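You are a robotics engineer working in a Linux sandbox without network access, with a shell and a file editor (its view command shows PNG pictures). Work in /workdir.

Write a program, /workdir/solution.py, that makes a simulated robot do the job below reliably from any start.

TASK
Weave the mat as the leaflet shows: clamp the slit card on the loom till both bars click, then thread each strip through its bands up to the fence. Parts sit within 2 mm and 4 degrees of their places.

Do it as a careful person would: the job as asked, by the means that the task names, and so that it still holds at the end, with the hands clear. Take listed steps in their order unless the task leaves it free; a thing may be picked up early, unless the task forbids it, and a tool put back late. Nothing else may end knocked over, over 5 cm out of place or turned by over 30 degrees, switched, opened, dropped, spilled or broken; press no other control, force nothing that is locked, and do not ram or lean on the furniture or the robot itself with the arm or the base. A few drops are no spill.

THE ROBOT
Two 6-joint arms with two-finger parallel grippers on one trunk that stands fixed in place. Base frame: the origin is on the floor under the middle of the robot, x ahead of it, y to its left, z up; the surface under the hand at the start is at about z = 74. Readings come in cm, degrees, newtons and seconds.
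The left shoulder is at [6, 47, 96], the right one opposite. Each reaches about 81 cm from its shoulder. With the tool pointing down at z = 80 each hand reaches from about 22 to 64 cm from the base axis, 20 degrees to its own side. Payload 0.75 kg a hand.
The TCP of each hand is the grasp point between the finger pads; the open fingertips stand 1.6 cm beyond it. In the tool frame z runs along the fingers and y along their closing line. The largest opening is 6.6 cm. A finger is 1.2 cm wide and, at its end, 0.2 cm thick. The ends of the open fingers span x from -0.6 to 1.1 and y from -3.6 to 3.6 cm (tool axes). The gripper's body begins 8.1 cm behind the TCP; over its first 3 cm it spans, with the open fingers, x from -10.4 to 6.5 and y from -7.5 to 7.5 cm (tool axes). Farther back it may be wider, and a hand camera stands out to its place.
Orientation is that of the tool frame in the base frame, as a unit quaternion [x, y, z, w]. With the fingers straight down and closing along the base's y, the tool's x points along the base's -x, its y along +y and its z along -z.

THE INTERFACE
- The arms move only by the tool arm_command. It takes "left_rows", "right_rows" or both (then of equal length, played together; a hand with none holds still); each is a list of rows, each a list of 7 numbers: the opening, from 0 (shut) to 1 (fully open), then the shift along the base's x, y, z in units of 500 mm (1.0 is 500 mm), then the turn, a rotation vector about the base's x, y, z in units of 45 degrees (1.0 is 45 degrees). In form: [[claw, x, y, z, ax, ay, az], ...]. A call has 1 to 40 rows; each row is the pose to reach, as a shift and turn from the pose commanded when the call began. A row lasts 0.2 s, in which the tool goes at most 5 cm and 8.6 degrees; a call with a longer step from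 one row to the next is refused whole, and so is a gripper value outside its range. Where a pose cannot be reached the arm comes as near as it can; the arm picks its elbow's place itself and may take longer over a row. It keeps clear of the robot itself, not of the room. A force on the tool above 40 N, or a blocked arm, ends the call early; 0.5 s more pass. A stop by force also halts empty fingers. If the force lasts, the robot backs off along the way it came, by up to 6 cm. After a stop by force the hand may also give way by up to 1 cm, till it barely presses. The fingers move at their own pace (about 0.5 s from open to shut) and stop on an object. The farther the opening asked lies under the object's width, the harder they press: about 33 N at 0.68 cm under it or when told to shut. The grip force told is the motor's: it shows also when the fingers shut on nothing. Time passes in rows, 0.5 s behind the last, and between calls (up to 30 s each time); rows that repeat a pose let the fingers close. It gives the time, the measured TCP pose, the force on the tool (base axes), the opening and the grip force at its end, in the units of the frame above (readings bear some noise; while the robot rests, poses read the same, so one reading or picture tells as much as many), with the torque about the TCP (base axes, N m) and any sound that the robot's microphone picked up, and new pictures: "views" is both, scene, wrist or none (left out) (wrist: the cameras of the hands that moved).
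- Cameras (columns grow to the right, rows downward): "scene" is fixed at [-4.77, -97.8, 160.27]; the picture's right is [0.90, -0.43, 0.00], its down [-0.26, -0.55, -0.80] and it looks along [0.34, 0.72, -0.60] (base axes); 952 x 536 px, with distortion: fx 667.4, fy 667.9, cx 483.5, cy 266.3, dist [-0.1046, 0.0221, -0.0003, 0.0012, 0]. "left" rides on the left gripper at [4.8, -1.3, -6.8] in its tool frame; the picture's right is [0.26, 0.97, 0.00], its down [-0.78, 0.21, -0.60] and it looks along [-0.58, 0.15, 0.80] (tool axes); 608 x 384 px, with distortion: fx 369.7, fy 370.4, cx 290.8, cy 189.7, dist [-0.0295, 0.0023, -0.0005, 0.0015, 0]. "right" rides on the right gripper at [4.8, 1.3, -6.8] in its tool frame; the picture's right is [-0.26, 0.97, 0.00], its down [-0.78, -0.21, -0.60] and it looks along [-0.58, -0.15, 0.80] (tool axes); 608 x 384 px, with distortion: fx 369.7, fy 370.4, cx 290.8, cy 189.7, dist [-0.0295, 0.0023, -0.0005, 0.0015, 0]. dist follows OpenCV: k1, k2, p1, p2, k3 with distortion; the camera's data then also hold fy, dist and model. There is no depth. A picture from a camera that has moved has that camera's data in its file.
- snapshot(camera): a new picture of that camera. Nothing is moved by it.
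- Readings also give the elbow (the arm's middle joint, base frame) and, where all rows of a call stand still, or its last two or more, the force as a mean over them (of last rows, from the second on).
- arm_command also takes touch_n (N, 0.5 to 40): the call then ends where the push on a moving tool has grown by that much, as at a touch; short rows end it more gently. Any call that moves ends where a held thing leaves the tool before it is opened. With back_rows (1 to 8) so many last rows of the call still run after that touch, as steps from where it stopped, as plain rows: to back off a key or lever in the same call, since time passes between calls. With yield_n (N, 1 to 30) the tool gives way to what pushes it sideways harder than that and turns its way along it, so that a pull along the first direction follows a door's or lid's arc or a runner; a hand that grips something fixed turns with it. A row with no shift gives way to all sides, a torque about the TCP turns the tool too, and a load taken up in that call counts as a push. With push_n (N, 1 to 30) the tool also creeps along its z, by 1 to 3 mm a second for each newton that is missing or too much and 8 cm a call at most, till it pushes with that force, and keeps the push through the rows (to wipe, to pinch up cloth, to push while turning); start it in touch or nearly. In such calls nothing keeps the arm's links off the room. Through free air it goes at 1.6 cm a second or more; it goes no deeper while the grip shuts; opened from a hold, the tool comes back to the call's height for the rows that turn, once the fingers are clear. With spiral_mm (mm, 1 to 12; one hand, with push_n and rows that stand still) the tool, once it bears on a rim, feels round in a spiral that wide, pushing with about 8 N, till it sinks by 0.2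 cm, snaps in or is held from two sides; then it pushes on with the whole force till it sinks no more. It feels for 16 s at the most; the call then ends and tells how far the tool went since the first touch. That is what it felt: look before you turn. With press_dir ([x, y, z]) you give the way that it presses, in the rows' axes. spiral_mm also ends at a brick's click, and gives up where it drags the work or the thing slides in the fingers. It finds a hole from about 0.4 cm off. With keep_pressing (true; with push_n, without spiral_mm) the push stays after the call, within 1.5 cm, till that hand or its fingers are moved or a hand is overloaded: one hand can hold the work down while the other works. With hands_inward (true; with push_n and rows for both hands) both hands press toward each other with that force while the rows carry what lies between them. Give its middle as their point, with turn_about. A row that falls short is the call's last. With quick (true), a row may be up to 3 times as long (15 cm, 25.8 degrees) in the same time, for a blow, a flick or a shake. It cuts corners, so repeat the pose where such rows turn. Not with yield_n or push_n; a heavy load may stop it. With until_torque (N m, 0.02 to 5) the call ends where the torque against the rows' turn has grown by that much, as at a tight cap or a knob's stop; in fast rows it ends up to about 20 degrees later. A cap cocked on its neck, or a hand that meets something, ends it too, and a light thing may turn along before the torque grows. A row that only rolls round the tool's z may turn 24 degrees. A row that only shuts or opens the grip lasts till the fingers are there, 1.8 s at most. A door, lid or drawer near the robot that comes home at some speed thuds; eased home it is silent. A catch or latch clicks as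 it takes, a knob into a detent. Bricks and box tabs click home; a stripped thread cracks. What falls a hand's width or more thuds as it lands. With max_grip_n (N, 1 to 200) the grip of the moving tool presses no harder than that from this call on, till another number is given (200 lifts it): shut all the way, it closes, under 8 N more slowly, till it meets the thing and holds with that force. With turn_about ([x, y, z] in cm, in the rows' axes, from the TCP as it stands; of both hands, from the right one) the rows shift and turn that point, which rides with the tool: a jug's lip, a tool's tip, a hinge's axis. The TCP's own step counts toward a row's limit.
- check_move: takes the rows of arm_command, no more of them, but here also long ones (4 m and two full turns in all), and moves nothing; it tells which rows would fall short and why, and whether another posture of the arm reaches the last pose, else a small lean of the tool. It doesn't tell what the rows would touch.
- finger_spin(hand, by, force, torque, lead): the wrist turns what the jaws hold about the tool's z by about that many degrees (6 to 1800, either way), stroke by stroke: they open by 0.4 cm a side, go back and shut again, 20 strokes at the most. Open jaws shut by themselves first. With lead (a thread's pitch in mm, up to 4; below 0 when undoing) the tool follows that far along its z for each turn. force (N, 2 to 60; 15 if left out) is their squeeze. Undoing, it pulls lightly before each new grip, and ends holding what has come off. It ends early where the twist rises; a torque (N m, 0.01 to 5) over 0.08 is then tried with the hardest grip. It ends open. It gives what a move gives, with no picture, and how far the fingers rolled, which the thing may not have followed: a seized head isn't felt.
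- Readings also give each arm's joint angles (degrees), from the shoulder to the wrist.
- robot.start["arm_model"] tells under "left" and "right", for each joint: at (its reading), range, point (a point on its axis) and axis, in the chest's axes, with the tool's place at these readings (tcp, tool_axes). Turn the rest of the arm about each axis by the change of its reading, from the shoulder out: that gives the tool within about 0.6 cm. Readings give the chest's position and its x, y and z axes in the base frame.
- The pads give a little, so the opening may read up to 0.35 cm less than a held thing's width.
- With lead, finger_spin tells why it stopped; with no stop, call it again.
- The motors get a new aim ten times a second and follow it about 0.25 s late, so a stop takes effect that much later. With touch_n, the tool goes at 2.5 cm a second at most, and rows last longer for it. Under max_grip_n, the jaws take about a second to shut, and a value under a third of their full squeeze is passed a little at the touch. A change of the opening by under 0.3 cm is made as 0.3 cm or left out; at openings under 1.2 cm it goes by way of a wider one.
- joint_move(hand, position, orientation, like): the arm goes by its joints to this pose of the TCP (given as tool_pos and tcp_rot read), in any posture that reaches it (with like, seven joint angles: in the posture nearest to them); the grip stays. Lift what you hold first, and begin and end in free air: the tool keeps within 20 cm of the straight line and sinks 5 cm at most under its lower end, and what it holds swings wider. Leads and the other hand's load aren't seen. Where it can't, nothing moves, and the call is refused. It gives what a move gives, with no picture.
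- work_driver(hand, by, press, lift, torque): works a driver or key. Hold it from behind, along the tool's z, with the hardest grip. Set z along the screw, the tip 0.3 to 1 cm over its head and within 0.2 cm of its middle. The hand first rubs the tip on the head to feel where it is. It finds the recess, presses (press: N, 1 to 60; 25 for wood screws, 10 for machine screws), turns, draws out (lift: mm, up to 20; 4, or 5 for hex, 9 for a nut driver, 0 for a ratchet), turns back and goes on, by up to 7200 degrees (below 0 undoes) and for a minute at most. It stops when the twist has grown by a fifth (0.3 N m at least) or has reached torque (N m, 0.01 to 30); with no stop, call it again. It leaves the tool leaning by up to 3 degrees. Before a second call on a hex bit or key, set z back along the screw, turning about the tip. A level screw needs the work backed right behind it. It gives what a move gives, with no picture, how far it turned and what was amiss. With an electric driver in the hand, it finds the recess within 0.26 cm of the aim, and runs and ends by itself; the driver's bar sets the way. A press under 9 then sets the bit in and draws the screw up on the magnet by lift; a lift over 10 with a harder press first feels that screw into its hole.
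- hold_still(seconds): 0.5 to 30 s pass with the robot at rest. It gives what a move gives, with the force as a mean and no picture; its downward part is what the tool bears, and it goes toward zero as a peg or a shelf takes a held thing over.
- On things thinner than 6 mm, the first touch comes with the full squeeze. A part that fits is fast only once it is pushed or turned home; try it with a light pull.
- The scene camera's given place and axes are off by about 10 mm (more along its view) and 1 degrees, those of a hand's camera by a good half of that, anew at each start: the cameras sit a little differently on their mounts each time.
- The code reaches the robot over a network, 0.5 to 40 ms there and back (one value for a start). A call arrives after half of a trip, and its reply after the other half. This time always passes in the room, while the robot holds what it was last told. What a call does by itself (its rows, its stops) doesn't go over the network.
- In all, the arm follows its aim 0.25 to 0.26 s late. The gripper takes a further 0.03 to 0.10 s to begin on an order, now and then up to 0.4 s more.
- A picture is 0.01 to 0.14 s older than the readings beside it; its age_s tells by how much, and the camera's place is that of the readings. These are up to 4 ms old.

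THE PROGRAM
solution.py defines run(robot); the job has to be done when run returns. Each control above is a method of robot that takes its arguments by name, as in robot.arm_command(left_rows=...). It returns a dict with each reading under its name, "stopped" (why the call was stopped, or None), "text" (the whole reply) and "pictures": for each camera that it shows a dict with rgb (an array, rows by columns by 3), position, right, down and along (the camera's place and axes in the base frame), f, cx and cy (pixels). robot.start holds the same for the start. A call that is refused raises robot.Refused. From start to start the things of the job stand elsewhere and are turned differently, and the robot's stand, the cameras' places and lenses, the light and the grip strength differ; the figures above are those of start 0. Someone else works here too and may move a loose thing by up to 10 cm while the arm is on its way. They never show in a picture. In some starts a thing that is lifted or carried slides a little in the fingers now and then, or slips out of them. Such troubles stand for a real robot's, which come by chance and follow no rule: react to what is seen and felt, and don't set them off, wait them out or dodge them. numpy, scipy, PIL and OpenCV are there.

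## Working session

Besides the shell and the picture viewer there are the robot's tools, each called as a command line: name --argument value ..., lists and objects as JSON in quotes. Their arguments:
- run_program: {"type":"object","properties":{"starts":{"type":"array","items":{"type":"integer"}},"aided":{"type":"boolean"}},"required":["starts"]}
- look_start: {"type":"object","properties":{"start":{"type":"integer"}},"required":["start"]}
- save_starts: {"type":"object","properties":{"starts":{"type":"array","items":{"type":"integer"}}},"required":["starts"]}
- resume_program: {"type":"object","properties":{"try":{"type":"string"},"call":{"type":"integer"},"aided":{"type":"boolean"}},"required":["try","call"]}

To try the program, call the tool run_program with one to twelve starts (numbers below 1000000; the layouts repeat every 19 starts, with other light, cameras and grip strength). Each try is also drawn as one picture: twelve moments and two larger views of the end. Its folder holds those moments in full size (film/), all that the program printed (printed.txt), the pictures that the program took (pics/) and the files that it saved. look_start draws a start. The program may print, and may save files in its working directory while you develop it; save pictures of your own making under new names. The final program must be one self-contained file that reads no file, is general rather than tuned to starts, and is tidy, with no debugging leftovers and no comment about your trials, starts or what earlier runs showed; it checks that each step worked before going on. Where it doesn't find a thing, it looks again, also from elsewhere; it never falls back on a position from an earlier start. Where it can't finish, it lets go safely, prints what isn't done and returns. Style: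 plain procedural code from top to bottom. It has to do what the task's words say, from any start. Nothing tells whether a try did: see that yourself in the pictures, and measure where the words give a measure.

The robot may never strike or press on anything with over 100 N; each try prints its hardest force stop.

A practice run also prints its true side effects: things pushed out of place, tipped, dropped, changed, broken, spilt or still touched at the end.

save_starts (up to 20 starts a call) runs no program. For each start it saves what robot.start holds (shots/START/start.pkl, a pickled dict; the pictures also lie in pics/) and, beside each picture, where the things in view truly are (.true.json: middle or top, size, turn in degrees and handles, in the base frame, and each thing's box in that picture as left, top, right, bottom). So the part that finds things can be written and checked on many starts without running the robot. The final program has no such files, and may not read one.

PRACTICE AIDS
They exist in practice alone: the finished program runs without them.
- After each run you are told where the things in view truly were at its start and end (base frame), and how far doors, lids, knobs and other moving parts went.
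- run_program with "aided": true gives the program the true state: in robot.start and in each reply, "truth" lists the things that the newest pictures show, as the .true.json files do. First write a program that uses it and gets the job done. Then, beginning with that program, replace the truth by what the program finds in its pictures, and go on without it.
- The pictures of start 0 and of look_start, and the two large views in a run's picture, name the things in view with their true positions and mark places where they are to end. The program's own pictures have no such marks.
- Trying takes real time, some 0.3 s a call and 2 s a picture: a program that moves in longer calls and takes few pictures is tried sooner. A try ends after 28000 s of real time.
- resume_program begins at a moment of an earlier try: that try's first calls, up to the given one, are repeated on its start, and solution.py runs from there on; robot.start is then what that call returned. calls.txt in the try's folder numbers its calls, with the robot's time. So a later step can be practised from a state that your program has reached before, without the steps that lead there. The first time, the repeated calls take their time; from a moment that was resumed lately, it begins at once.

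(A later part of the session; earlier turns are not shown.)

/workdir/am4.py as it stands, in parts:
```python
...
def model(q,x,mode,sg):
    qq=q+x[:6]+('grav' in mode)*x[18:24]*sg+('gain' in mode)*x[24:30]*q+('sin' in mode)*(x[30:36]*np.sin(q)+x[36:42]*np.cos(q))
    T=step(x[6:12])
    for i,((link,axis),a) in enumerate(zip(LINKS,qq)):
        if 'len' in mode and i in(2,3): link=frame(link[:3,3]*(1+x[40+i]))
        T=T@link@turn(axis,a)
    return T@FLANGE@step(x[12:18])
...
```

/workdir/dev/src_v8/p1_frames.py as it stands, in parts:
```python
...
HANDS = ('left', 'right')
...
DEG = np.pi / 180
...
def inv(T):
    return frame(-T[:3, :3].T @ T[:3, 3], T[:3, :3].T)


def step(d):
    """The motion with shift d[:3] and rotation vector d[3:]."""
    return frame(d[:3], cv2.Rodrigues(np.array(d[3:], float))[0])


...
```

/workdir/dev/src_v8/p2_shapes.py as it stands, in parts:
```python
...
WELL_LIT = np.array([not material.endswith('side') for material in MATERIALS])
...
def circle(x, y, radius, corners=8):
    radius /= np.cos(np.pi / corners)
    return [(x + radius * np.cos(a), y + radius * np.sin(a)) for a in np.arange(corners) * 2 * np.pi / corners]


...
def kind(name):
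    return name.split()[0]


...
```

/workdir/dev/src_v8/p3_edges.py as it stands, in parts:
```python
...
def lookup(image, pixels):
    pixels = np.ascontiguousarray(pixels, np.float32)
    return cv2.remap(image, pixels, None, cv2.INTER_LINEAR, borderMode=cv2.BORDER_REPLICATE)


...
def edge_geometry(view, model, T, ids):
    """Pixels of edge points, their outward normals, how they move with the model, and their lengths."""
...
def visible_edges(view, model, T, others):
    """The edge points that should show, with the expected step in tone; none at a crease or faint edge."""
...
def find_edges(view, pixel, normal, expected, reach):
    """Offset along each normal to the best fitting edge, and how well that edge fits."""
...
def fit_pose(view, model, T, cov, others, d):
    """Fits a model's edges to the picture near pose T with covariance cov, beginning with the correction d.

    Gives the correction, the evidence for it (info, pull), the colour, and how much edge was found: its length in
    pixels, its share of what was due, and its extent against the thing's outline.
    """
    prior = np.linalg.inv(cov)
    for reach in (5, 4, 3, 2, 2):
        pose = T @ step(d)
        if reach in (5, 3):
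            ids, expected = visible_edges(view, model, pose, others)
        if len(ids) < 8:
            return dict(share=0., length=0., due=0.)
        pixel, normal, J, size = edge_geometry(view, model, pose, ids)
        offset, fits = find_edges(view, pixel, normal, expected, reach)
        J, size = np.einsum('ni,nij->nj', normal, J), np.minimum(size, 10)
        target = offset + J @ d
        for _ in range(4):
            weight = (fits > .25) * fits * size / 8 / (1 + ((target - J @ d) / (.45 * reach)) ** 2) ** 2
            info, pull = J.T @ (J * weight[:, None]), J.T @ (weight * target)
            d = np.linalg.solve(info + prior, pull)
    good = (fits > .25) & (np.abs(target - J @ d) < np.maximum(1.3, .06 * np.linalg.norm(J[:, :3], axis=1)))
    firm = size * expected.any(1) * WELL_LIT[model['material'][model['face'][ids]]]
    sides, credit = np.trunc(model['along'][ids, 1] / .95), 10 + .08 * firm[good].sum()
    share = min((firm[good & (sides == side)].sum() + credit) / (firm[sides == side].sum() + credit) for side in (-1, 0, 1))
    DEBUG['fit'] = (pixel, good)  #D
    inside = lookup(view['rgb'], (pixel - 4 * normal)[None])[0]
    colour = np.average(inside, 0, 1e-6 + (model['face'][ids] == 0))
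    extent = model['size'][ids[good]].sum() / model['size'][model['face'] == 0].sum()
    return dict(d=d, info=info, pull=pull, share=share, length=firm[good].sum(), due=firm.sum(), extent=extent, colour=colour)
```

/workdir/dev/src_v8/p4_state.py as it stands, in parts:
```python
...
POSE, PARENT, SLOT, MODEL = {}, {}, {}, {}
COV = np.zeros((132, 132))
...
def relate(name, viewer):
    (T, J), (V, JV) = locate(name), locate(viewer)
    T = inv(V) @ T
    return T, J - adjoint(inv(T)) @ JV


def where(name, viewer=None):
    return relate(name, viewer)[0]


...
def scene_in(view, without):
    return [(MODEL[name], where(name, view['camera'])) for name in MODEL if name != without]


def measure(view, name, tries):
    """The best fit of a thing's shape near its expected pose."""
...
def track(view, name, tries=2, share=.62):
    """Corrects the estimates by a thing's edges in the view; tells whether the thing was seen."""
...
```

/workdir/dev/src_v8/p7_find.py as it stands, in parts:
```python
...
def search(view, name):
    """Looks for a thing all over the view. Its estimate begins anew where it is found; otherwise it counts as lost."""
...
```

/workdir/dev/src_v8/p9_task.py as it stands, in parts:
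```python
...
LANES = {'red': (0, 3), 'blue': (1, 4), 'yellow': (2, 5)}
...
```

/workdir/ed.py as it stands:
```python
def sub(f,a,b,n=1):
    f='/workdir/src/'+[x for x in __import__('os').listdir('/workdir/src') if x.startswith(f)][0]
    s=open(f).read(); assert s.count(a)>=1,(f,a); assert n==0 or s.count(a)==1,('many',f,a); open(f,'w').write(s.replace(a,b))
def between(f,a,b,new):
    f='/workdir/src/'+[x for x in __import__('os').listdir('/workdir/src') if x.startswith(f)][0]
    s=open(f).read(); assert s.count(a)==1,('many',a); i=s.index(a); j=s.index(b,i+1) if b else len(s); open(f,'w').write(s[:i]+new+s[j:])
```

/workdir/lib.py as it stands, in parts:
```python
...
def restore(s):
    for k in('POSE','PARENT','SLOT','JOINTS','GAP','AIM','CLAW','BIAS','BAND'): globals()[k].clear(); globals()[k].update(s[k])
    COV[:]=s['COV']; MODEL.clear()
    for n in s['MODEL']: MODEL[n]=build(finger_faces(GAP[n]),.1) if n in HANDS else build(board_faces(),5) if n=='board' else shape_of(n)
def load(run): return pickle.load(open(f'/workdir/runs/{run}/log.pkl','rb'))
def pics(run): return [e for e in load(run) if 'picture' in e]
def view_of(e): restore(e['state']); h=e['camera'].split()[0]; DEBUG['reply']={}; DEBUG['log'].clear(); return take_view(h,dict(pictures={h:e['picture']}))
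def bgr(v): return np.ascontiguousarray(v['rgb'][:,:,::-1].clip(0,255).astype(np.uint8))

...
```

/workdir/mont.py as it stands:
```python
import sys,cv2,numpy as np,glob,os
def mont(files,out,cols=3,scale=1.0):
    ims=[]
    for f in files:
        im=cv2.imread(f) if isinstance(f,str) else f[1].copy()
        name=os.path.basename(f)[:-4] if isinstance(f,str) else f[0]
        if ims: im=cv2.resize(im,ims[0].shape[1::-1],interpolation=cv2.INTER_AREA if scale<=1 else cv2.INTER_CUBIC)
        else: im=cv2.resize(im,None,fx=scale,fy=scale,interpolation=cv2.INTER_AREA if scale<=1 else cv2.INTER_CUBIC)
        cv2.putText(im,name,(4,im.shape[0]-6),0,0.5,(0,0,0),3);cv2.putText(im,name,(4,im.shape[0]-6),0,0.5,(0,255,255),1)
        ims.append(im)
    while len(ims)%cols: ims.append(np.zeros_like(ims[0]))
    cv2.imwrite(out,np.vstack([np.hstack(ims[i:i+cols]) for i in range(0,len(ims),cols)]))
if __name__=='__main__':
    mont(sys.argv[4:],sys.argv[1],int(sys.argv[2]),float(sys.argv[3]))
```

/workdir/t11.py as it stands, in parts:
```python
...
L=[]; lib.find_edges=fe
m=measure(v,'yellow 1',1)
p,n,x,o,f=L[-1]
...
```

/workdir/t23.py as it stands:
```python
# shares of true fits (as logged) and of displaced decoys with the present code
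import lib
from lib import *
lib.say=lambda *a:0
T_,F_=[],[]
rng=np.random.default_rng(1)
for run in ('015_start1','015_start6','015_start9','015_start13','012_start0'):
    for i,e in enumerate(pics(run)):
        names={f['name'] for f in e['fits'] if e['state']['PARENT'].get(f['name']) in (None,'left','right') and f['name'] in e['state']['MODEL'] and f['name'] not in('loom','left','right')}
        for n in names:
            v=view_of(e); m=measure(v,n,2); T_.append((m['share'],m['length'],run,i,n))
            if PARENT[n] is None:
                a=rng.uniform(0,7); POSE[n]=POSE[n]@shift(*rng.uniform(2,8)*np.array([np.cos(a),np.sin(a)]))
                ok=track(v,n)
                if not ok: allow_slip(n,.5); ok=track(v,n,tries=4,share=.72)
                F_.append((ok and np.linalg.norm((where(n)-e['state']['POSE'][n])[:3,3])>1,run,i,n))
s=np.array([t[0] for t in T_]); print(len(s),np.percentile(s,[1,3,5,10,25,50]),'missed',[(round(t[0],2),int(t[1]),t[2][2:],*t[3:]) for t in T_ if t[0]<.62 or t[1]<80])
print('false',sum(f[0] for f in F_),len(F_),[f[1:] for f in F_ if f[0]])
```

```bash
cd /workdir && export OPENBLAS_NUM_THREADS=1 && cat > t24.py <<'E'
import lib
from lib import *
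lib.say=lambda *a:0
for run,i,n in (('016_start21',120,'yellow 1'),('016_start21',125,'yellow 1'),('016_start9',102,'yellow 1'),('016_start9',112,'yellow 1'),('016_start9',116,'yellow 1'),('015_start9',88,'red 1'),('015_start1',87,'yellow 1'),('015_start1',94,'yellow 1')):
    e=pics(run)[i]; v=view_of(e)
    if n not in MODEL: print('no',run,i,[f['name'] for f in e['fits']]); continue
    m=measure(v,n,2); T=where(n,v['camera'])@step(m['d'])
    ids,ex=visible_edges(v,MODEL[n],T,scene_in(v,n)); px,no,_,_=edge_geometry(v,MODEL[n],T,ids)
    off,fits=find_edges(v,px,no,ex,2); bad=(fits<=.25)|(abs(off)>1.3)
    a,b=(lookup(v['rgb'],(px+k*no)[None])[0] for k in (-3,3))
    print(run,i,round(m['share'],2),bad.sum(),len(bad),'in',np.percentile(a[bad],[10,50],axis=0).astype(int).tolist(),'out',np.percentile(b[bad],[10,50],axis=0).astype(int).tolist())
E
python3 t24.py
```

```text
016_start21 120 0.51 14 46 in [[252, 254, 253], [254, 254, 254]] out [[228, 248, 233], [233, 253, 239]]
016_start21 125 0.28 21 45 in [[253, 254, 252], [254, 254, 254]] out [[229, 249, 234], [234, 253, 239]]
016_start9 102 0.6 12 55 in [[254, 254, 234], [254, 254, 250]] out [[240, 243, 214], [254, 254, 245]]
016_start9 112 0.48 13 53 in [[253, 253, 218], [254, 254, 252]] out [[252, 249, 197], [254, 253, 253]]
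016_start9 116 0.62 8 50 in [[213, 164, 45], [220, 172, 51]] out [[72, 72, 44], [98, 98, 60]]
015_start9 88 0.52 19 87 in [[209, 65, 55], [254, 253, 246]] out [[211, 69, 60], [254, 254, 253]]Traceback (most recent call last):
  File "/workdir/t24.py", line 7, in <module>
    m=measure(v,n,2); T=where(n,v['camera'])@step(m['d'])
                                                  ~^^^^^
KeyError: 'd'
```

```bash
cd /workdir && export OPENBLAS_NUM_THREADS=1 && python3 - <<'E'
from ed import *
sub('p3',"""    firm = size * expected.any(1) * WELL_LIT[model['material'][model['face'][ids]]]
""","""    inside, outside = lookup(view['rgb'], [pixel - 4 * normal, pixel + 4 * normal])
    glare = (inside.max(1) > 245) & (outside.max(1) > 240)
    firm = size * expected.any(1) * WELL_LIT[model['material'][model['face'][ids]]] * (good | ~glare)
""")
sub('p3',"""    inside = lookup(view['rgb'], (pixel - 4 * normal)[None])[0]
""","")
sub('p3',"""    pixels, its share of what was due, and its extent against the thing's outline.
""","""    pixels, its share of what was due outside shade and glare, and its extent against the thing's outline.
""")
E
sed -i "s/for run in ('015_start1','015_start6','015_start9','015_start13','012_start0'):/for run in sys.argv[1:] or ('015_start1','015_start6','015_start9','015_start13','012_start0'):/" t23.py
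(python3 t23.py > my/t23a.txt 2>&1 &) ; python3 t23.py 016_start9 016_start21 016_start29 016_start24 016_start23; sleep 20; cat my/t23a.txt
```

```text
424 [0.52 0.64 0.76 0.83 0.93 0.97] missed [(np.float64(0.39), 483, '6_start9', 66, 'red 2'), (np.float64(0.57), 589, '6_start9', 104, 'yellow 1'), (np.float64(0.62), 364, '6_start9', 116, 'yellow 1'), (np.float64(0.26), 7, '6_start21', 114, 'yellow 1'), (np.float64(0.54), 529, '6_start29', 87, 'blue 2'), (np.float64(0.04), 0, '6_start29', 100, 'yellow 1'), (np.float64(0.03), 3, '6_start29', 102, 'yellow 1'), (np.float64(1.0), 51, '6_start24', 94, 'blue 1'), (np.float64(0.54), 201, '6_start24', 98, 'blue 1'), (np.float64(1.0), 55, '6_start24', 107, 'blue 2'), (np.float64(0.51), 260, '6_start24', 111, 'blue 2'), (np.float64(0.59), 399, '6_start23', 80, 'blue 1')]
false 18 167 [('016_start9', 68, 'red 2'), ('016_start9', 99, 'yellow 1'), ('016_start9', 110, 'yellow 1'), ('016_start9', 118, 'yellow 1'), ('016_start9', 122, 'yellow 1'), ('016_start21', 59, 'red 1'), ('016_start21', 71, 'red 2'), ('016_start21', 93, 'blue 1'), ('016_start21', 123, 'yellow 1'), ('016_start29', 64, 'red 2'), ('016_start29', 65, 'red 2'), ('016_start29', 66, 'red 2'), ('016_start29', 89, 'blue 2'), ('016_start29', 100, 'yellow 1'), ('016_start24', 57, 'red 1'), ('016_start24', 82, 'red 2'), ('016_start24', 123, 'yellow 1'), ('016_start23', 30, 'bar 1')]
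404 [0.2  0.62 0.73 0.83 0.91 0.97] missed [(np.float64(0.51), 517, '5_start1', 87, 'blue 2'), (np.float64(0.03), 0, '5_start1', 89, 'blue 2'), (np.float64(0.1), 111, '5_start1', 91, 'blue 2'), (np.float64(0.43), 294, '5_start1', 94, 'blue 2'), (np.float64(0.04), 0, '5_start9', 43, 'bar 1'), (np.float64(0.3), 242, '5_start9', 45, 'bar 1'), (np.float64(0.19), 186, '5_start13', 18, 'card'), (np.float64(0.24), 335, '5_start13', 19, 'card'), (np.float64(0.49), 1430, '5_start13', 21, 'card'), (np.float64(0.13), 333, '5_start13', 68, 'red 2'), (np.float64(0.59), 554, '5_start13', 91, 'blue 2'), (np.float64(0.29), 484, '2_start0', 142, 'yellow 2')]
false 11 181 [('015_start1', 92, 'blue 2'), ('015_start6', 21, 'card'), ('015_start6', 32, 'bar 1'), ('015_start6', 80, 'blue 1'), ('015_start6', 107, 'yellow 1'), ('015_start9', 46, 'bar 1'), ('015_start9', 94, 'red 1'), ('015_start13', 21, 'card'), ('015_start13', 57, 'red 1'), ('015_start13', 68, 'red 2'), ('012_start0', 60, 'red 1')]
```

```bash
cd /workdir && for r in 016_start23 016_start24; do n=$(grep -n TROUBLE runs/$r/said.txt | head -1 | cut -d: -f1); j=$(head -$n runs/$r/said.txt | grep -n JOB | tail -1 | cut -d: -f1); echo $r $j $n; sed -n "${j},${n}p" runs/$r/said.txt | grep -v "^.*settle" | awk '/slide/ && !/HELD/ {k++; if (k%6) next} {print}' | cut -c1-150 | head -70; done
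```

```text
016_start23 239 311
 706.7 #359 JOB blue 1 strip in lane 2
 714.2 #361 found blue 1 [56.57, -27.68, 74.89, -0.03, -0.03, 0.32] 0.98 757.54
 714.2 #361 pick blue 1 right 0.1 lean 0.0 [0.0, -8.12] roll 0.0
 723.5 #364 look right ('blue 1',) 
 726.6 #367 look right ('blue 1',) 
 732.3 #372 look right ('blue 1',) 
 732.3 #372 in hand [0.06, -0.02, -0.1, -0.14, 0.58, -0.15] 0.04
 734.3 #374 look right ('blue 1',) 
 737.4 #376 look left ('loom', 'blue 1') MISSED {'blue 1'}
 740.6 #378 look left ('loom', 'blue 1') 
 747.7 #384 slide -5.53 [0.12, -6.35, -0.18, -0.05, -22.75, -0.09] HELD
 748.9 #385 slide -5.53 [0.07, -6.26, -0.03, -0.22, -22.66, -0.06] HELD
 750.0 #386 slide -5.53 [-0.06, -6.24, -0.06, -0.29, -22.64, -0.0] HELD
 752.4 #388 slide -4.74 [-0.22, -6.02, -0.08, -0.54, -22.41, -0.01] HELD
 753.8 #389 slide -4.74 [-0.18, -6.01, -0.1, -0.61, -22.4, -0.02] HELD
 755.1 #390 slide -4.74 [-0.29, -5.98, -0.0, -0.8, -22.38, 0.01] HELD
 756.4 #391 slide -4.74 [-0.41, -5.94, -0.06, -0.87, -22.33, -0.0] HELD
 759.0 #393 slide -7.34 [0.31, -7.42, -0.05, 0.3, -23.82, -0.08] 
 762.2 #397 look right ('blue 1',) 
 764.3 #399 look left ('loom', 'blue 1') 
 771.1 #405 slide -5.8 [0.02, -6.54, -0.19, -0.25, -22.94, -0.11] HELD
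 772.2 #406 slide -5.8 [-0.4, -6.08, 0.03, -0.49, -22.48, 0.08] 
 773.4 #407 slide -5.03 [-0.16, -5.93, -0.02, -0.43, -22.32, 0.07] HELD
 774.5 #408 slide -5.03 [-0.23, -5.91, -0.03, -0.47, -22.31, 0.05] HELD
 775.6 #409 slide -5.03 [-0.36, -5.82, 0.03, -0.76, -22.21, 0.05] HELD
 776.7 #410 slide -5.03 [-0.46, -5.76, 0.09, -0.8, -22.16, 0.05] HELD
 783.8 #416 look right ('blue 1',) 
 786.2 #418 look left ('loom', 'blue 1') 
 791.1 #422 slide -7.21 [0.15, -7.3, -0.08, 0.12, -23.7, -0.07] 
 793.3 #424 slide -5.61 [0.3, -6.39, -0.13, 0.13, -22.79, -0.05] HELD
 794.4 #425 slide -5.61 [0.23, -6.29, -0.07, -0.02, -22.69, -0.01] HELD
 795.6 #426 slide -5.61 [0.06, -6.18, 0.06, -0.14, -22.58, 0.06] HELD
 796.7 #427 slide -5.61 [0.04, -6.18, 0.14, -0.24, -22.58, 0.1] HELD
 802.5 #433 look right ('blue 1',) 
 805.3 #435 look left ('loom', 'blue 1') 
 807.9 #437 slide -7.93 [0.42, -8.05, -0.12, 0.4, -24.45, -0.07] 
 811.3 #440 slide -5.55 [0.57, -6.62, -0.16, 0.33, -23.02, -0.1] HELD
 812.4 #441 slide -5.55 [0.44, -6.47, -0.05, 0.12, -22.87, 0.04] HELD
 813.5 #442 slide -5.55 [0.23, -6.44, 0.05, -0.04, -22.84, 0.05] HELD
 814.7 #443 slide -5.55 [0.3, -6.46, -0.02, -0.15, -22.85, 0.01] HELD
 819.4 #447 TROUBLE the blue 1 does not go through its bands
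016_start24 184 249
 627.1 #287 JOB red 2 strip in lane 4
 632.5 #289 found red 2 [31.38, 2.55, 75.04, 0.93, -0.25, -15.11] 0.92 636.31
 632.5 #289 pick red 2 right 1.72 lean 30.0 [0.0, -8.12] roll 0.0
 632.5 #289 make way left
 642.7 #292 look right ('red 2',) MISSED {'red 2'}
 646.2 #295 look right ('red 2',) 
 654.8 #303 look right ('red 2',) 
 654.8 #303 in hand [-0.29, 0.07, -0.07, -0.15, -6.05, 0.51] 0.03
 658.4 #305 look right ('red 2',) 
 663.2 #307 look left ('loom', 'red 2') 
 669.2 #312 slide -5.81 [0.36, -7.04, -0.46, -0.01, -23.43, -0.26] HELD
 670.5 #313 slide -5.81 [0.37, -7.01, -0.44, 0.02, -23.41, -0.22] HELD
 671.8 #314 slide -5.81 [0.24, -6.98, -0.21, -0.11, -23.38, -0.01] HELD
 673.2 #315 slide -5.81 [0.14, -6.99, -0.23, -0.36, -23.38, -0.18] HELD
 676.8 #318 slide -8.8 [-0.09, -8.59, 0.05, -0.02, -24.98, 0.01] 
 677.8 #320 look right ('red 2',) 
 681.0 #322 look left ('loom', 'red 2') 
 686.9 #327 slide -6.41 [-0.05, -6.98, -0.29, -0.23, -23.38, -0.25] HELD
 688.0 #328 slide -6.41 [-0.08, -6.97, -0.03, -0.28, -23.37, -0.01] HELD
 690.4 #330 slide -5.65 [0.05, -6.98, -0.3, -0.4, -23.37, -0.14] HELD
 691.8 #331 slide -5.65 [-0.1, -6.95, -0.41, -0.54, -23.35, -0.31] HELD
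 693.1 #332 slide -5.65 [-0.22, -6.93, -0.13, -0.63, -23.32, -0.03] HELD
 694.4 #333 slide -5.65 [-0.29, -6.94, -0.21, -0.78, -23.33, -0.08] HELD
 698.1 #336 slide -8.8 [0.08, -8.55, 0.09, 0.13, -24.95, 0.07] 
 699.0 #338 look right ('red 2',) 
 703.7 #340 look left ('loom', 'red 2') 
 709.8 #345 slide -5.74 [0.54, -6.93, -0.47, 0.26, -23.32, -0.27] HELD
 711.2 #346 slide -5.74 [0.59, -6.91, -0.29, 0.22, -23.3, -0.14] HELD
 712.5 #347 slide -5.74 [0.53, -6.88, -0.14, 0.19, -23.28, -0.01] HELD
 713.8 #348 slide -5.74 [0.41, -6.87, -0.02, -0.07, -23.26, -0.03] HELD
 717.4 #351 slide -8.8 [0.02, -8.66, 0.16, 0.06, -25.06, 0.08] 
 718.3 #353 look right ('red 2',) 
 722.6 #355 look left ('loom', 'red 2') 
 728.9 #360 slide -5.74 [0.69, -6.88, -0.45, 0.51, -23.28, -0.26] HELD
 730.2 #361 slide -5.74 [0.8, -6.85, -0.3, 0.51, -23.25, -0.15] HELD
 731.5 #362 slide -5.74 [0.68, -6.84, -0.16, 0.32, -23.24, -0.08] HELD
 732.8 #363 slide -5.74 [0.55, -6.83, -0.08, 0.16, -23.23, -0.05] HELD
 736.4 #366 slide -8.8 [-0.03, -8.73, 0.08, 0.07, -25.13, 0.07] 
 737.3 #367 TROUBLE the red 2 does not go through its bands
```

```bash
cd /workdir && export OPENBLAS_NUM_THREADS=1 && cat tr.py; cat src/p0_debug.py; python3 - <<'E'
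from lib import *
L=load('016_start23')
e=[e for e in L if 'r' in e and e['n']==386][0] if 'n' in L[0] else None
print(L[0].keys())
t=e['r']['truth']; t=t['things'] if isinstance(t,dict) else t
print([x for x in t if 'blue' in x['name']][:1])
E
```

```text
import sys
from lib import *
# tr.py RUN from to substring : truth of things
L=load(sys.argv[1]); a,b=int(sys.argv[2]),int(sys.argv[3]); last=None
for e in L:
    if 'r' in e and a<=e['n']<=b and e['r'].get('truth'):
        t=e['r']['truth']; t=t['things'] if isinstance(t,dict) else t
        s=' | '.join(str({k:v for k,v in x.items() if k not in('box','size','size_cm','boxes')}) for x in t if sys.argv[4] in x['name'])
        if s!=last: print(e['n'],s[:400])
        last=s
import pickle, time, os, copy
DEBUG = dict(log=[], n=0, t=0, view=None, save=True)
def say(*a):
    print('%6.1f'%DEBUG['t'], '#%d'%DEBUG['n'], *[np.round(x,2).tolist() if isinstance(x,(np.ndarray,float)) else x for x in a],file=open('said.txt','a') if not os.path.exists('fake.py') else None)
def note_reply(reply):
    DEBUG['t']=reply['time']; DEBUG['n']+=bool(DEBUG['log'])
    DEBUG['log'].append(dict(n=DEBUG['n'],r={k:v for k,v in reply.items() if k!='pictures'},aim=dict(AIM),q=dict(JOINTS),bias=dict(BIAS),band=dict(BAND)))
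    DEBUG['reply']=reply
    for l in reply['text'].split('\n'):
        if not l.startswith(('time','left_','right_','chest','stops so far','left joints','right joints')) and l.strip(): say('TEXT',l[:200])
def note_view(view,picture):
    DEBUG['n']+= not any(picture is p for p in (DEBUG['reply'].get('pictures') or {}).values())
    view['id']=len(DEBUG['log'])
    DEBUG['log'].append(dict(n=DEBUG['n'],camera=view['camera'],picture=picture,fits=[],state=dump_state()))
def dump_state():
    return dict(POSE=dict(POSE),PARENT=dict(PARENT),SLOT=dict(SLOT),COV=COV.copy(),JOINTS=dict(JOINTS),GAP=dict(GAP),MODEL=list(MODEL),AIM=dict(AIM),CLAW=dict(CLAW),BIAS=dict(BIAS),BAND=dict(BAND))
def note_fit(view,name,fit,seen):
    if fit['due']==0: return
    DEBUG['log'][view['id']]['fits'].append(dict(name=name,seen=seen,**fit))
def finish_log():
    pickle.dump(DEBUG['log'],open('log.pkl','wb'))
def show(T):
    d=twist(T); return np.r_[d[:3],d[3:]/DEG]
dict_keys(['n', 'r', 'aim', 'q', 'bias', 'band'])
[{'name': 'blue card strip', 'centre': [37.0, -27.6, 75.9], 'size': [16.4, 1.7, 2.0], 'yaw': -90.0, 'tilt': 0, 'foot_top_z': [74.9, 76.9]}]
```

```bash
cd /workdir && export OPENBLAS_NUM_THREADS=1 && python3 fits.py 016_start23 | sed -n 76,96p | cut -c1-200;  python3 fits.py 016_start24 | sed -n 66,84p | cut -c1-200
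```

```text
75 #361 right camera blue1:0.98/757
76 #364 right camera blue1:1.00/472
77 #367 right camera blue1:0.86/577
78 #372 right camera blue1:1.00/555
79 #374 right camera blue1:1.00/555
80 #376 left camera loom:0.87/783 card:0.97/1013 bar1:0.93/134 bar2:1.00/201 red1:0.81/199 red2:0.88/138 blue1:0.59/394! blue1:0.57/390!
81 #378 left camera loom:0.88/980 card:0.98/1257 bar1:0.72/138 bar2:0.91/145 red1:0.68/211 red2:0.92/231 blue1:1.00/430
82 #397 right camera blue1:0.92/544
83 #399 left camera loom:0.92/964 card:0.99/1129 bar1:0.97/170 bar2:0.95/132 red1:0.81/193 red2:0.94/167 blue1:0.94/516
84 #416 right camera blue1:0.92/532
85 #418 left camera loom:0.85/963 card:0.98/1023 bar1:0.94/200 bar2:1.00/128 red1:0.62/143 red2:0.96/170 blue1:1.00/469
86 #433 right camera blue1:0.91/527
87 #435 left camera loom:0.94/999 card:0.98/1096 bar1:0.78/161 bar2:1.00/143 red1:0.91/163 red2:0.85/161 blue1:0.98/392
88 #458 right camera loom:0.89/1573 card:0.97/2376 bar1:1.00/241 bar2:1.00/215 red1:0.91/240 red2:0.91/262
89 #460 right camera blue1:1.00/720
90 #463 right camera blue1:1.00/456
91 #466 right camera blue1:0.90/585
92 #472 right camera blue1:1.00/555
93 #474 right camera blue1:1.00/555
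94 #476 left camera loom:0.91/840 card:0.84/976 bar1:0.72/194 bar2:1.00/146 red1:0.56/126! red2:0.90/146 blue1:0.78/380
95 #502 left camera loom:0.87/1049 card:0.99/2138 bar1:0.95/165 bar2:0.95/380 red1:0.88/426 red2:0.74/205 blue1:0.83/320
65 #273 right camera loom:0.74/1470 card:0.78/723 bar2:1.00/38! bar1:1.00/23!
66 #285 left camera loom:0.95/1161 card:0.98/2217 bar2:1.00/142 bar1:1.00/388 red1:0.86/383
67 #287 left camera loom:0.97/718 card:1.00/2076 bar1:0.96/387 red1:0.92/523
68 #289 left camera red2:0.92/636
69 #292 right camera loom:0.68/186
70 #295 right camera red2:0.65/290
71 #303 right camera loom:0.37/112! card:0.91/131 bar1:1.00/82 red1:0.89/83 red2:0.86/429
72 #305 right camera red2:0.87/447
73 #307 left camera loom:0.79/908 card:0.98/1370 bar2:0.93/92 bar1:0.96/366 red1:0.84/268 red2:0.72/267
74 #320 right camera red2:0.93/443
75 #322 left camera loom:0.92/1050 card:0.95/1194 bar2:0.96/85 bar1:0.96/347 red1:0.84/247 red2:0.68/280
76 #338 right camera red2:0.93/451
77 #340 left camera loom:0.86/857 card:0.91/955 bar2:1.00/192 bar1:1.00/342 red1:0.81/345 red2:0.92/337
78 #353 right camera red2:0.93/470
79 #355 left camera loom:0.80/881 card:0.85/993 bar2:1.00/118 bar1:1.00/133 red1:0.82/214 red2:0.97/367
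80 #378 left camera loom:0.81/1207 card:0.95/2199 bar2:0.97/397 bar1:0.96/198 red1:0.94/253
81 #380 left camera red2:0.96/547
82 #382 left camera red2:1.00/1101
83 #385 right camera loom:0.62/40!
```

```bash
cd /workdir && export OPENBLAS_NUM_THREADS=1 && cat > tr2.py <<'E'
import sys
from lib import *
# tr2.py RUN from to colour : true tip/tail of the strip that is above the loom's level, in the loom's frame, with force
L=load(sys.argv[1]); a,b=int(sys.argv[2]),int(sys.argv[3]); K=None
for e in L:
    if 'r' in e and e['r'].get('truth'):
        t=e['r']['truth']; t=t['things'] if isinstance(t,dict) else t
        for x in t:
            if 'loom' in x['name']: K=np.array(x['centre'][:2])+[0,.5]
        if a<=e['n']<=b:
            for x in t:
                if sys.argv[4] in x['name'] and 'strip' in x['name'] and x['centre'][2]>77.5 and x['centre'][1]-K[1]<-1:
                    print(e['n'],np.array(x['centre'][:2])-K,'yaw',x['yaw'],'tilt',x['tilt'],np.array(x['foot_top_z'])-77.7,e['r']['right_contact_force'])
E
python3 tr2.py 016_start23 378 411 blue; echo; python3 tr2.py 016_start24 307 334 red
python3 fits.py 016_start23 "79,81,83" 3 .9; cp my/a.png my/b.png; python3 fits.py 016_start24 "72,73,75" 3 .9; python3 -c "
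import cv2,numpy as np
cv2.imwrite('my/a.png',np.vstack([cv2.imread('my/b.png'),cv2.imread('my/a.png')]))"
```

```text
379 [ -3.9 -16.9] yaw -90.0 tilt 5 [0.4 2.6] [6.4, 2.3, -3.2]
380 [ -3.7 -16.8] yaw -90.0 tilt 5 [0.4 2.6] [-0.8, -0.9, 0.0]
381 [ -4.  -16.2] yaw -90.0 tilt 5 [-0.1  2.3] [-5.4, -3.1, 2.3]
382 [ -4.  -15.5] yaw -90.0 tilt 4 [0.  2.3] [-5.4, -3.4, 1.7]
383 [ -3.9 -14.7] yaw -90.0 tilt 5 [0.  2.3] [-6.2, -3.2, 2.3]
384 [ -3.8 -14.4] yaw -90.0 tilt 5 [0.  2.3] [-2.6, -5.3, 3.9]
385 [ -3.8 -14.3] yaw -91.0 tilt 5 [0.1 2.3] [6.3, -0.6, -1.6]
386 [ -3.9 -14.3] yaw -91.0 tilt 5 [0.1 2.3] [6.5, -0.2, -1.0]
387 [ -4.1 -14.1] yaw -91.0 tilt 5 [0.1 2.3] [7.9, 0.9, -1.4]
388 [ -4.1 -14.1] yaw -91.0 tilt 5 [0.1 2.3] [-5.8, -7.8, 6.7]
389 [ -4.2 -14.1] yaw -91.0 tilt 5 [0.1 2.3] [4.2, -3.3, 3.7]
390 [ -4.2 -14.1] yaw -92.0 tilt 5 [0.1 2.3] [6.5, -1.6, -0.6]
391 [ -4.3 -14. ] yaw -92.0 tilt 5 [0.1 2.3] [6.7, -2.3, 2.0]
392 [ -4. -14.] yaw -90.0 tilt 4 [0.1 2.3] [-6.8, 0.4, 3.9]
393 [ -3.4 -15.5] yaw -90.0 tilt 4 [0.1 2.3] [5.9, 2.8, -1.6]
394 [ -3.7 -16.2] yaw -90.0 tilt 5 [0.1 2.3] [5.3, 3.3, -2.9]
395 [ -3.7 -16.9] yaw -90.0 tilt 5 [0.1 2.3] [6.0, 2.6, -3.1]
396 [ -3.8 -17.7] yaw -90.0 tilt 4 [0.9 3.1] [6.0, 2.6, -3.3]
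398 [ -3.8 -17.7] yaw -90.0 tilt 4 [0.9 3.1] [6.4, 3.2, -3.6]
400 [ -3.8 -17.1] yaw -90.0 tilt 5 [0.2 2.4] [-5.1, -2.8, 2.3]
401 [ -3.7 -17. ] yaw -90.0 tilt 5 [0.2 2.4] [-4.4, -2.6, 1.1]
402 [ -4.  -16.4] yaw -90.0 tilt 5 [-0.1  2.3] [3.4, -0.4, 1.5]
403 [ -4.  -15.6] yaw -90.0 tilt 5 [-0.1  2.3] [-5.4, -2.9, 2.3]
404 [ -3.9 -14.9] yaw -90.0 tilt 5 [0.  2.3] [-4.6, -3.6, 2.6]
405 [ -3.8 -14.6] yaw -90.0 tilt 5 [-0.1  2.3] [-3.7, -4.8, 4.2]
406 [ -4.1 -14.2] yaw -91.0 tilt 5 [0.1 2.3] [6.6, 1.2, -2.7]
407 [ -4.1 -14. ] yaw -90.0 tilt 5 [0.1 2.3] [-6.3, -7.7, 6.0]
408 [ -4.1 -14. ] yaw -91.0 tilt 5 [0.1 2.3] [1.6, -4.4, 3.3]
409 [ -4.2 -13.9] yaw -92.0 tilt 4 [0.1 2.3] [5.8, 0.2, -1.5]
410 [ -4.2 -13.9] yaw -92.0 tilt 5 [0.1 2.3] [6.6, -0.8, -0.5]
411 [ -4.  -13.8] yaw -90.0 tilt 4 [0.1 2.3] [-7.8, 0.3, 4.1]

308 [  1.7 -17.1] yaw -90.0 tilt 6 [-0.2  2.3] [-6.3, -5.4, 1.0]
309 [  1.6 -16.6] yaw -91.0 tilt 7 [-0.5  2.4] [-4.5, -5.6, 2.4]
310 [  1.5 -15.7] yaw -91.0 tilt 7 [-0.5  2.5] [-4.8, -5.8, 2.6]
311 [  1.6 -15.2] yaw -91.0 tilt 7 [-0.5  2.5] [-6.4, -7.9, 2.4]
312 [  1.8 -15.2] yaw -91.0 tilt 7 [-0.7  2.5] [-7.4, -11.3, 3.8]
313 [  1.9 -15.1] yaw -91.0 tilt 7 [-0.6  2.5] [3.9, -1.0, -1.1]
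314 [  1.8 -15.1] yaw -92.0 tilt 7 [-0.4  2.5] [8.2, 0.8, -2.2]
315 [  1.7 -15.1] yaw -92.0 tilt 7 [-0.6  2.5] [6.3, 1.5, -1.4]
316 [  1.7 -15.5] yaw -91.0 tilt 7 [-0.4  2.5] [6.7, 7.8, -2.9]
317 [  1.7 -16.1] yaw -90.0 tilt 7 [-0.3  2.4] [5.6, 4.8, -2.5]
318 [  1.7 -16.8] yaw -90.0 tilt 7 [-0.4  2.4] [4.4, 4.5, -3.4]
319 [  1.7 -17.7] yaw -91.0 tilt 7 [0.2 2.5] [6.2, 4.3, -3.8]
321 [  1.7 -17.8] yaw -91.0 tilt 7 [0.1 2.5] [6.2, 6.3, -3.0]
323 [  1.5 -17.1] yaw -91.0 tilt 6 [0.  2.3] [-6.7, -5.0, 1.7]
324 [  1.6 -16.9] yaw -90.0 tilt 6 [-0.1  2.3] [-7.1, -5.4, 1.9]
325 [  1.4 -16.3] yaw -91.0 tilt 6 [-0.5  2.4] [-3.3, -5.2, 2.3]
326 [  1.3 -15.4] yaw -91.0 tilt 7 [-0.5  2.5] [-4.9, -4.8, 2.8]
327 [  1.5 -15.2] yaw -91.0 tilt 7 [-0.6  2.5] [-6.3, -9.2, 2.5]
328 [  1.5 -15.2] yaw -91.0 tilt 6 [-0.4  2.5] [7.2, 4.1, -1.8]
329 [  1.4 -15.2] yaw -92.0 tilt 6 [-0.4  2.5] [5.9, 3.7, -2.9]
330 [  1.4 -15.2] yaw -92.0 tilt 6 [-0.5  2.5] [-5.1, -7.2, 2.4]
331 [  1.4 -15.2] yaw -92.0 tilt 7 [-0.6  2.5] [6.7, 1.2, -1.3]
332 [  1.3 -15.2] yaw -92.0 tilt 6 [-0.4  2.5] [7.0, 1.7, -2.3]
333 [  1.2 -15.2] yaw -92.0 tilt 7 [-0.4  2.5] [7.4, 1.5, -0.9]
334 [  1.5 -15.6] yaw -90.0 tilt 7 [-0.5  2.5] [-1.1, -0.5, -0.6]
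```

View /workdir/my/a.png

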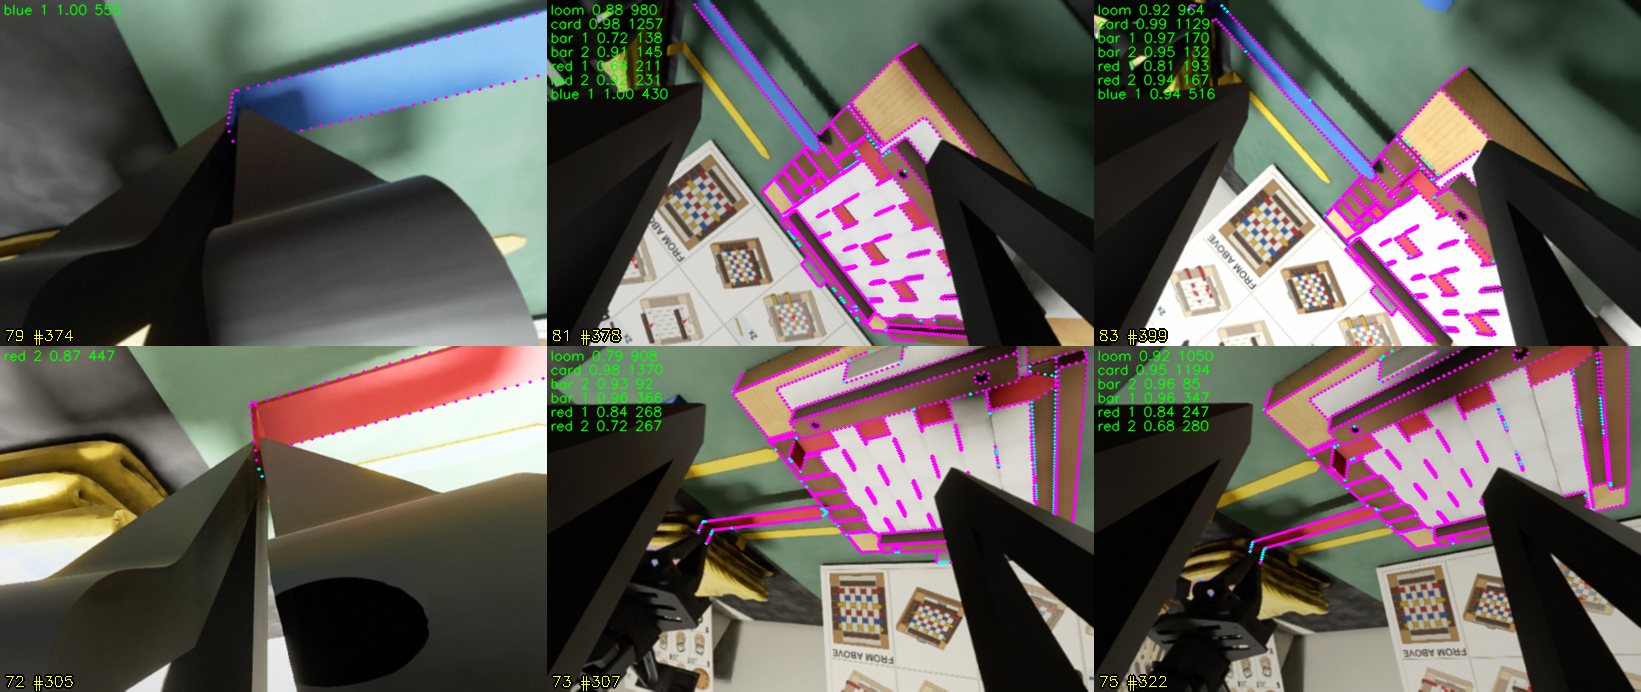

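```bash
cd /workdir && export OPENBLAS_NUM_THREADS=1; cat > t25.py <<'E'
import sys,re
from lib import *
# true tilt of each strip before the grip, after the lift and at the entry, with the believed roll in the hand
for run in sys.argv[1:]:
    L={e['n']:e['r']['truth'] for e in load(run) if 'r' in e and e['r'].get('truth')}
    def tilt(n,col):
        for k in (n,n-1,n-2):
            if k in L:
                t=L[k]; t=t['things'] if isinstance(t,dict) else t
                c=[x for x in t if col in x['name'] and 'strip' in x['name'] and x['centre'][2]>77.5]
                if c: return min(c,key=lambda x:x['centre'][1])['tilt']
    lines=open(f'runs/{run}/said.txt').read().split('\n'); out=[]; cur=None
    for l in lines:
        m=re.search(r'#(\d+) pick ((red|blue|yellow) \d) \w+ \S+ lean (\S+)',l)
        if m: cur=dict(name=m.group(2),col=m.group(3),lean=m.group(4),held=0); out.append(cur)
        if ' pick bar' in l or ' pick card' in l: cur=None
        if cur is None: continue
        m=re.search(r'#(\d+) in hand (\[.*\])',l)
        if m: cur['roll']=eval(m.group(2))[4]; cur['lift']=tilt(int(m.group(1))-1,cur['col'])
        m=re.search(r'#(\d+) slide',l)
        if m and 'entry' not in cur: cur['entry']=tilt(int(m.group(1))-1,cur['col'])
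        cur['held']+='HELD' in l
    print(run[1:],' | '.join('%s L%.0f b%.0f t%s>%s%s'%(c['name'][0],float(c['lean']),c['roll'],c['lift'],c['entry'],' H%d'%c['held'] if c['held'] else '') for c in out if 'entry' in c))
E
python3 t25.py $(cd runs; ls -d 016_* 015_*)
```

```text
15_start1 r L0 b1 t0>2 | r L0 b1 t0>1 | b L0 b-0 t1>1 | b L0 b-1 t3>1 | y L0 b1 t0>1 | y L5 b0 t0>1
15_start11 r L0 b-0 t0>0 | r L20 b-0 t1>1 | b L5 b-0 t1>1 | b L20 b-2 t16>1 | y L10 b-0 t0>1 | y L25 b-0 t0>0
15_start13 r L0 b1 t0>1 | r L15 b0 t1>0 | b L5 b0 t0>1 | b L20 b-4 t1>1 | y L10 b-0 t1>1 | y L25 b-0 t0>0
15_start14 r L0 b-1 t3>1 | r L0 b-0 t0>0 | b L0 b2 t0>2 | b L0 b-0 t0>1 | y L0 b-0 t0>0 | y L5 b0 t0>1
15_start2 r L5 b-0 t0>1 | r L25 b7 t1>1 H1 | b L10 b0 t0>0 | b L25 b-0 t0>0 | y L20 b0 t1>0 | y L30 b-0 t1>1
15_start5 r L15 b-0 t1>3 H1 | r L35 b-0 t0>0 | b L20 b-0 t0>1 | b L20 b-3 t0>2 | y L20 b-0 t0>1 | y L35 b-0 t0>1
15_start6 r L0 b0 t0>1 | r L0 b2 t6>0 | b L10 b-0 t1>1 | b L15 b-0 t0>0 | y L0 b1 t0>1 | y L0 b0 t0>0
15_start9 
16_start12 r L0 b-0 t0>1 | r L0 b2 t0>1 | b L0 b1 t0>2 | b L0 b-0 t0>0 | y L0 b0 t0>1 | y L5 b0 t0>1
16_start16 r L0 b0 t0>0 | r L20 b-0 t1>0 | b L5 b0 t0>4 H5 | b L20 b-2 t1>1 | y L15 b-1 t0>0 | y L20 b-0 t1>1
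16_start18 r L0 b2 t0>2 | r L0 b1 t0>2 | b L0 b-0 t0>2 | b L0 b1 t0>2 | y L0 b0 t0>1 | y L0 b-0 t0>0
16_start19 r L0 b2 t0>1 | r L5 b-1 t6>0 | b L0 b-0 t1>0 | b L10 b-0 t0>0 | y L0 b-0 t0>0 | y L10 b0 t0>0
16_start21 r L5 b0 t0>1 | r L20 b-0 t1>0 | b L10 b-0 t0>0 | b L25 b-1 t0>0 | y L20 b-0 t1>0 | y L35 b-1 t1>0 H2
16_start22 r L0 b0 t0>0 | r L10 b0 t0>0 | b L0 b1 t0>1 | b L15 b-0 t0>0 | y L5 b-2 t1>2 | y L20 b-1 t1>0
16_start23 r L0 b1 t1>2 | r L0 b0 t7>1 | b L0 b1 t0>5 H20 | b L0 b1 t0>1 | b L5 b-0 t0>1 | y L0 b0 t3>1 | y L10 b-0 t1>1 H1
16_start24 r L15 b0 t0>0 | r L30 b-6 t13>6 H18 | r L15 b-2 t14>0 | b L20 b-1 t1>5 H4 | b L20 b-2 t1>4 H4 | y L20 b-0 t0>0 | y L45 b0 t0>1
16_start29 r L0 b1 t1>1 | r L10 b-0 t1>1 | b L0 b-0 t0>1 | b L40 b0 t0>1 | y L0 b-0 t0>0 | y L0 b-0 t0>0
16_start34 r L0 b-0 t0>0 | r L0 b-0 t0>0 | b L0 b-1 t0>0 | b L5 b-0 t2>1 | y L0 b-0 t0>1 | y L10 b-1 t0>0
16_start36 r L0 b-0 t0>0 | r L0 b-0 t1>0 | b L0 b0 t0>0 | b L5 b2 t0>0 | y L0 b1 t1>0 | y L0 b-0 t0>1
16_start9 r L0 b0 t0>0 | r L15 b1 t16>3 | b L40 b1 t1>4 | b L15 b0 t0>1 | y L10 b-1 t0>1 | y L20 b-1 t0>0
```

```bash
cd /workdir && export OPENBLAS_NUM_THREADS=1 && cat > t26.py <<'E'
import lib,sys
from lib import *
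lib.say=lambda *a:0
# roll correction (deg) and its prior sigma for each fit of a held strip
for run in sys.argv[1:]:
    out=[];last=None
    for i,e in enumerate(pics(run)):
        for f in e['fits']:
            n=f['name']
            if kind(n) in LANES and e['state']['PARENT'].get(n) in HANDS and 'd' in f:
                restore(e['state']); J=relate(n,e['camera'])[1]; s=np.sqrt((J@COV@J.T)[4,4])/DEG
                if n!=last: out.append('\n   '+n+' @%d'%i); last=n
                own=e['camera'].split()[0]==PARENT[n]
                out.append('%s%.1f(%.1f)%s'%('o' if own else 'X',f['d'][4]/DEG,s,'' if f['seen'] else '!'))
    print(run,' '.join(out))
E
python3 t26.py 016_start23 016_start24 016_start16 016_start9 016_start18
```

```text
016_start23 
   red 1 @55 o0.8(1.7) o-0.3(1.3) X1.5(1.0) X0.1(1.2) 
   red 2 @67 o0.3(1.7) o-0.5(1.3) X1.0(0.9) X0.3(1.1) 
   blue 1 @78 o0.2(1.7) o-0.2(1.3) X-1.1(0.9)! X-1.7(0.9)! X4.0(8.6) o-0.5(1.6) X0.3(1.1) o-0.3(1.1) X0.5(0.9) o-0.1(1.1) X0.3(0.9) o0.6(1.7) o-0.3(1.4) X-0.4(1.0) X-1.0(1.2) 
   blue 2 @103 o-0.2(1.7) o0.1(1.3) X0.6(1.0) X-0.4(1.2) 
   yellow 1 @114 o-0.4(1.7) o0.1(1.3) X0.8(0.9) X-0.2(1.1) 
   yellow 2 @126 o-0.1(1.7) o0.4(1.2) X1.5(0.9) X-0.7(1.1)
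016_start24 
   red 1 @59 o-0.4(1.7) o-0.4(1.4) X-0.4(1.1) X0.0(1.3) 
   red 2 @71 o-5.9(1.7) o-0.8(1.3) X-0.4(1.0) o-0.4(1.2) X0.0(0.9) o-0.4(1.2) X-0.0(0.9) o-0.2(1.2) X0.3(0.9) o-1.5(1.7) o0.2(1.3) X-0.1(0.9) X0.4(1.1) 
   blue 1 @96 o-0.6(1.7) o0.4(1.2) X0.5(0.9)! X6.1(0.9) o-3.1(1.7) X-0.8(1.0) X-0.7(1.2) 
   blue 2 @109 o-2.1(1.7) o0.5(1.2) X0.5(0.9)! X5.5(0.9) o-2.8(1.5) X-0.1(0.8) X0.0(1.1) 
   yellow 1 @125 o-0.1(1.7) o0.1(1.0) X0.2(0.6) X0.1(1.0) 
   yellow 2 @136 o-0.1(1.7) o-0.1(1.7) o0.1(1.2) X0.3(0.8) X-0.2(1.2)
016_start16 
   red 1 @61 o0.3(1.7) o-0.1(1.2) X0.1(0.8) X0.1(1.1) 
   red 2 @72 o-0.5(1.7) o-0.0(1.1) X0.2(0.7) X0.6(1.1) 
   blue 1 @83 o0.0(1.7) o0.2(1.6) X2.8(1.5)! X9.3(1.5) o-1.8(1.8) X-1.9(1.3) X-0.2(1.4) 
   blue 2 @96 o-2.5(1.7) o-1.1(1.2) X-0.1(0.7) X-0.1(1.1) 
   yellow 1 @107 o-0.7(1.7) o0.2(1.3) X1.8(0.9) X0.0(1.2) 
   yellow 2 @119 o-0.1(1.7) o0.2(1.2) X1.4(0.8) X-0.4(1.1)
016_start9 
   red 1 @57 o-0.2(1.7) o-0.1(1.3) X0.1(0.9) X0.1(1.2) 
   red 2 @69 o1.5(1.7) o0.2(1.0) X-0.2(0.5) X-0.2(1.0) 
   blue 1 @80 o0.4(1.7) o0.3(1.1)! o0.4(1.1)! X3.7(8.7) X-2.5(2.4) 
   blue 2 @91 o0.4(1.7) o0.6(1.3) X-0.6(0.6) X-0.2(1.0) 
   yellow 1 @102 o0.2(1.7)! o6.1(1.7)! o-1.4(1.7)! o6.4(1.7)! o-1.1(1.7)! o-0.4(1.7)! o-0.6(1.7) o0.2(1.4) X0.7(1.0) X-0.0(1.2) 
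   yellow 2 @134 o-0.6(1.7) o-0.0(1.4) X2.0(1.0) X-0.4(1.2)
016_start18 
   red 1 @57 o1.2(1.7) o-0.5(1.4) X0.2(1.1) X0.3(1.3) 
   red 2 @68 o1.0(1.7) o-0.3(1.4) X0.4(1.1) X0.1(1.3) 
   blue 1 @79 o-0.3(1.7) o0.6(1.4) X0.9(1.1) X-0.1(1.2) 
   blue 2 @90 o0.5(1.7) o0.0(1.4) X1.3(1.1) X-0.9(1.2) 
   yellow 1 @101 o-0.2(1.7) o0.1(1.4) X0.7(1.0) X-0.6(1.2) 
   yellow 2 @112 o-0.2(1.7) o0.2(1.3) X0.9(1.0) X-0.3(1.2)
```

```bash
cd /workdir && export OPENBLAS_NUM_THREADS=1; cat > zoom.py <<'E'
import lib,sys
from lib import *
lib.say=lambda *a:0
# zoom.py "run:pic:name,..." : prior (yellow) and fitted (magenta/cyan) edges of a thing, enlarged
ims=[]
for item in sys.argv[1].split(','):
    run,i,n=item.split(':'); e=pics(run)[int(i)]; v=view_of(e)
    for m in ['loom','card']:
        if m!=n: track(v,m)
    T=where(n,v['camera']); ids,ex=visible_edges(v,MODEL[n],T,scene_in(v,n)); px,no,_,_=edge_geometry(v,MODEL[n],T,ids)
    f=measure(v,n,2); c=np.clip(np.median(px,0).astype(int),[60,50],v['size']-[60,50]); S=5
    im=cv2.resize(bgr(v)[c[1]-50:c[1]+50,c[0]-60:c[0]+60],None,fx=S,fy=S,interpolation=cv2.INTER_CUBIC)
    P=lambda p:tuple(np.round((p-c+[60,50]+.5)*S-.5).astype(int).tolist())
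    for p in px: cv2.circle(im,P(p),1,(0,255,255),-1)
    for p,g in zip(*f['drawn']): cv2.circle(im,P(p),1,(255,0,255) if g else (255,255,0),-1)
    eye=inv(T)[:3,3]
    ims.append(('%s %s s%.2f r%.1f elev %.0f'%(run[4:],i,f['share'],f['d'][4]/DEG,np.arctan2(eye[2],eye[0])/DEG),im))
mont(ims,'my/a.png',3,1)
E
python3 zoom.py "016_start24:98:blue 1,016_start16:85:blue 1,016_start23:80:blue 1,016_start23:81:blue 1,016_start23:57:red 1,016_start16:109:yellow 1"
```

```text
(no output)
```

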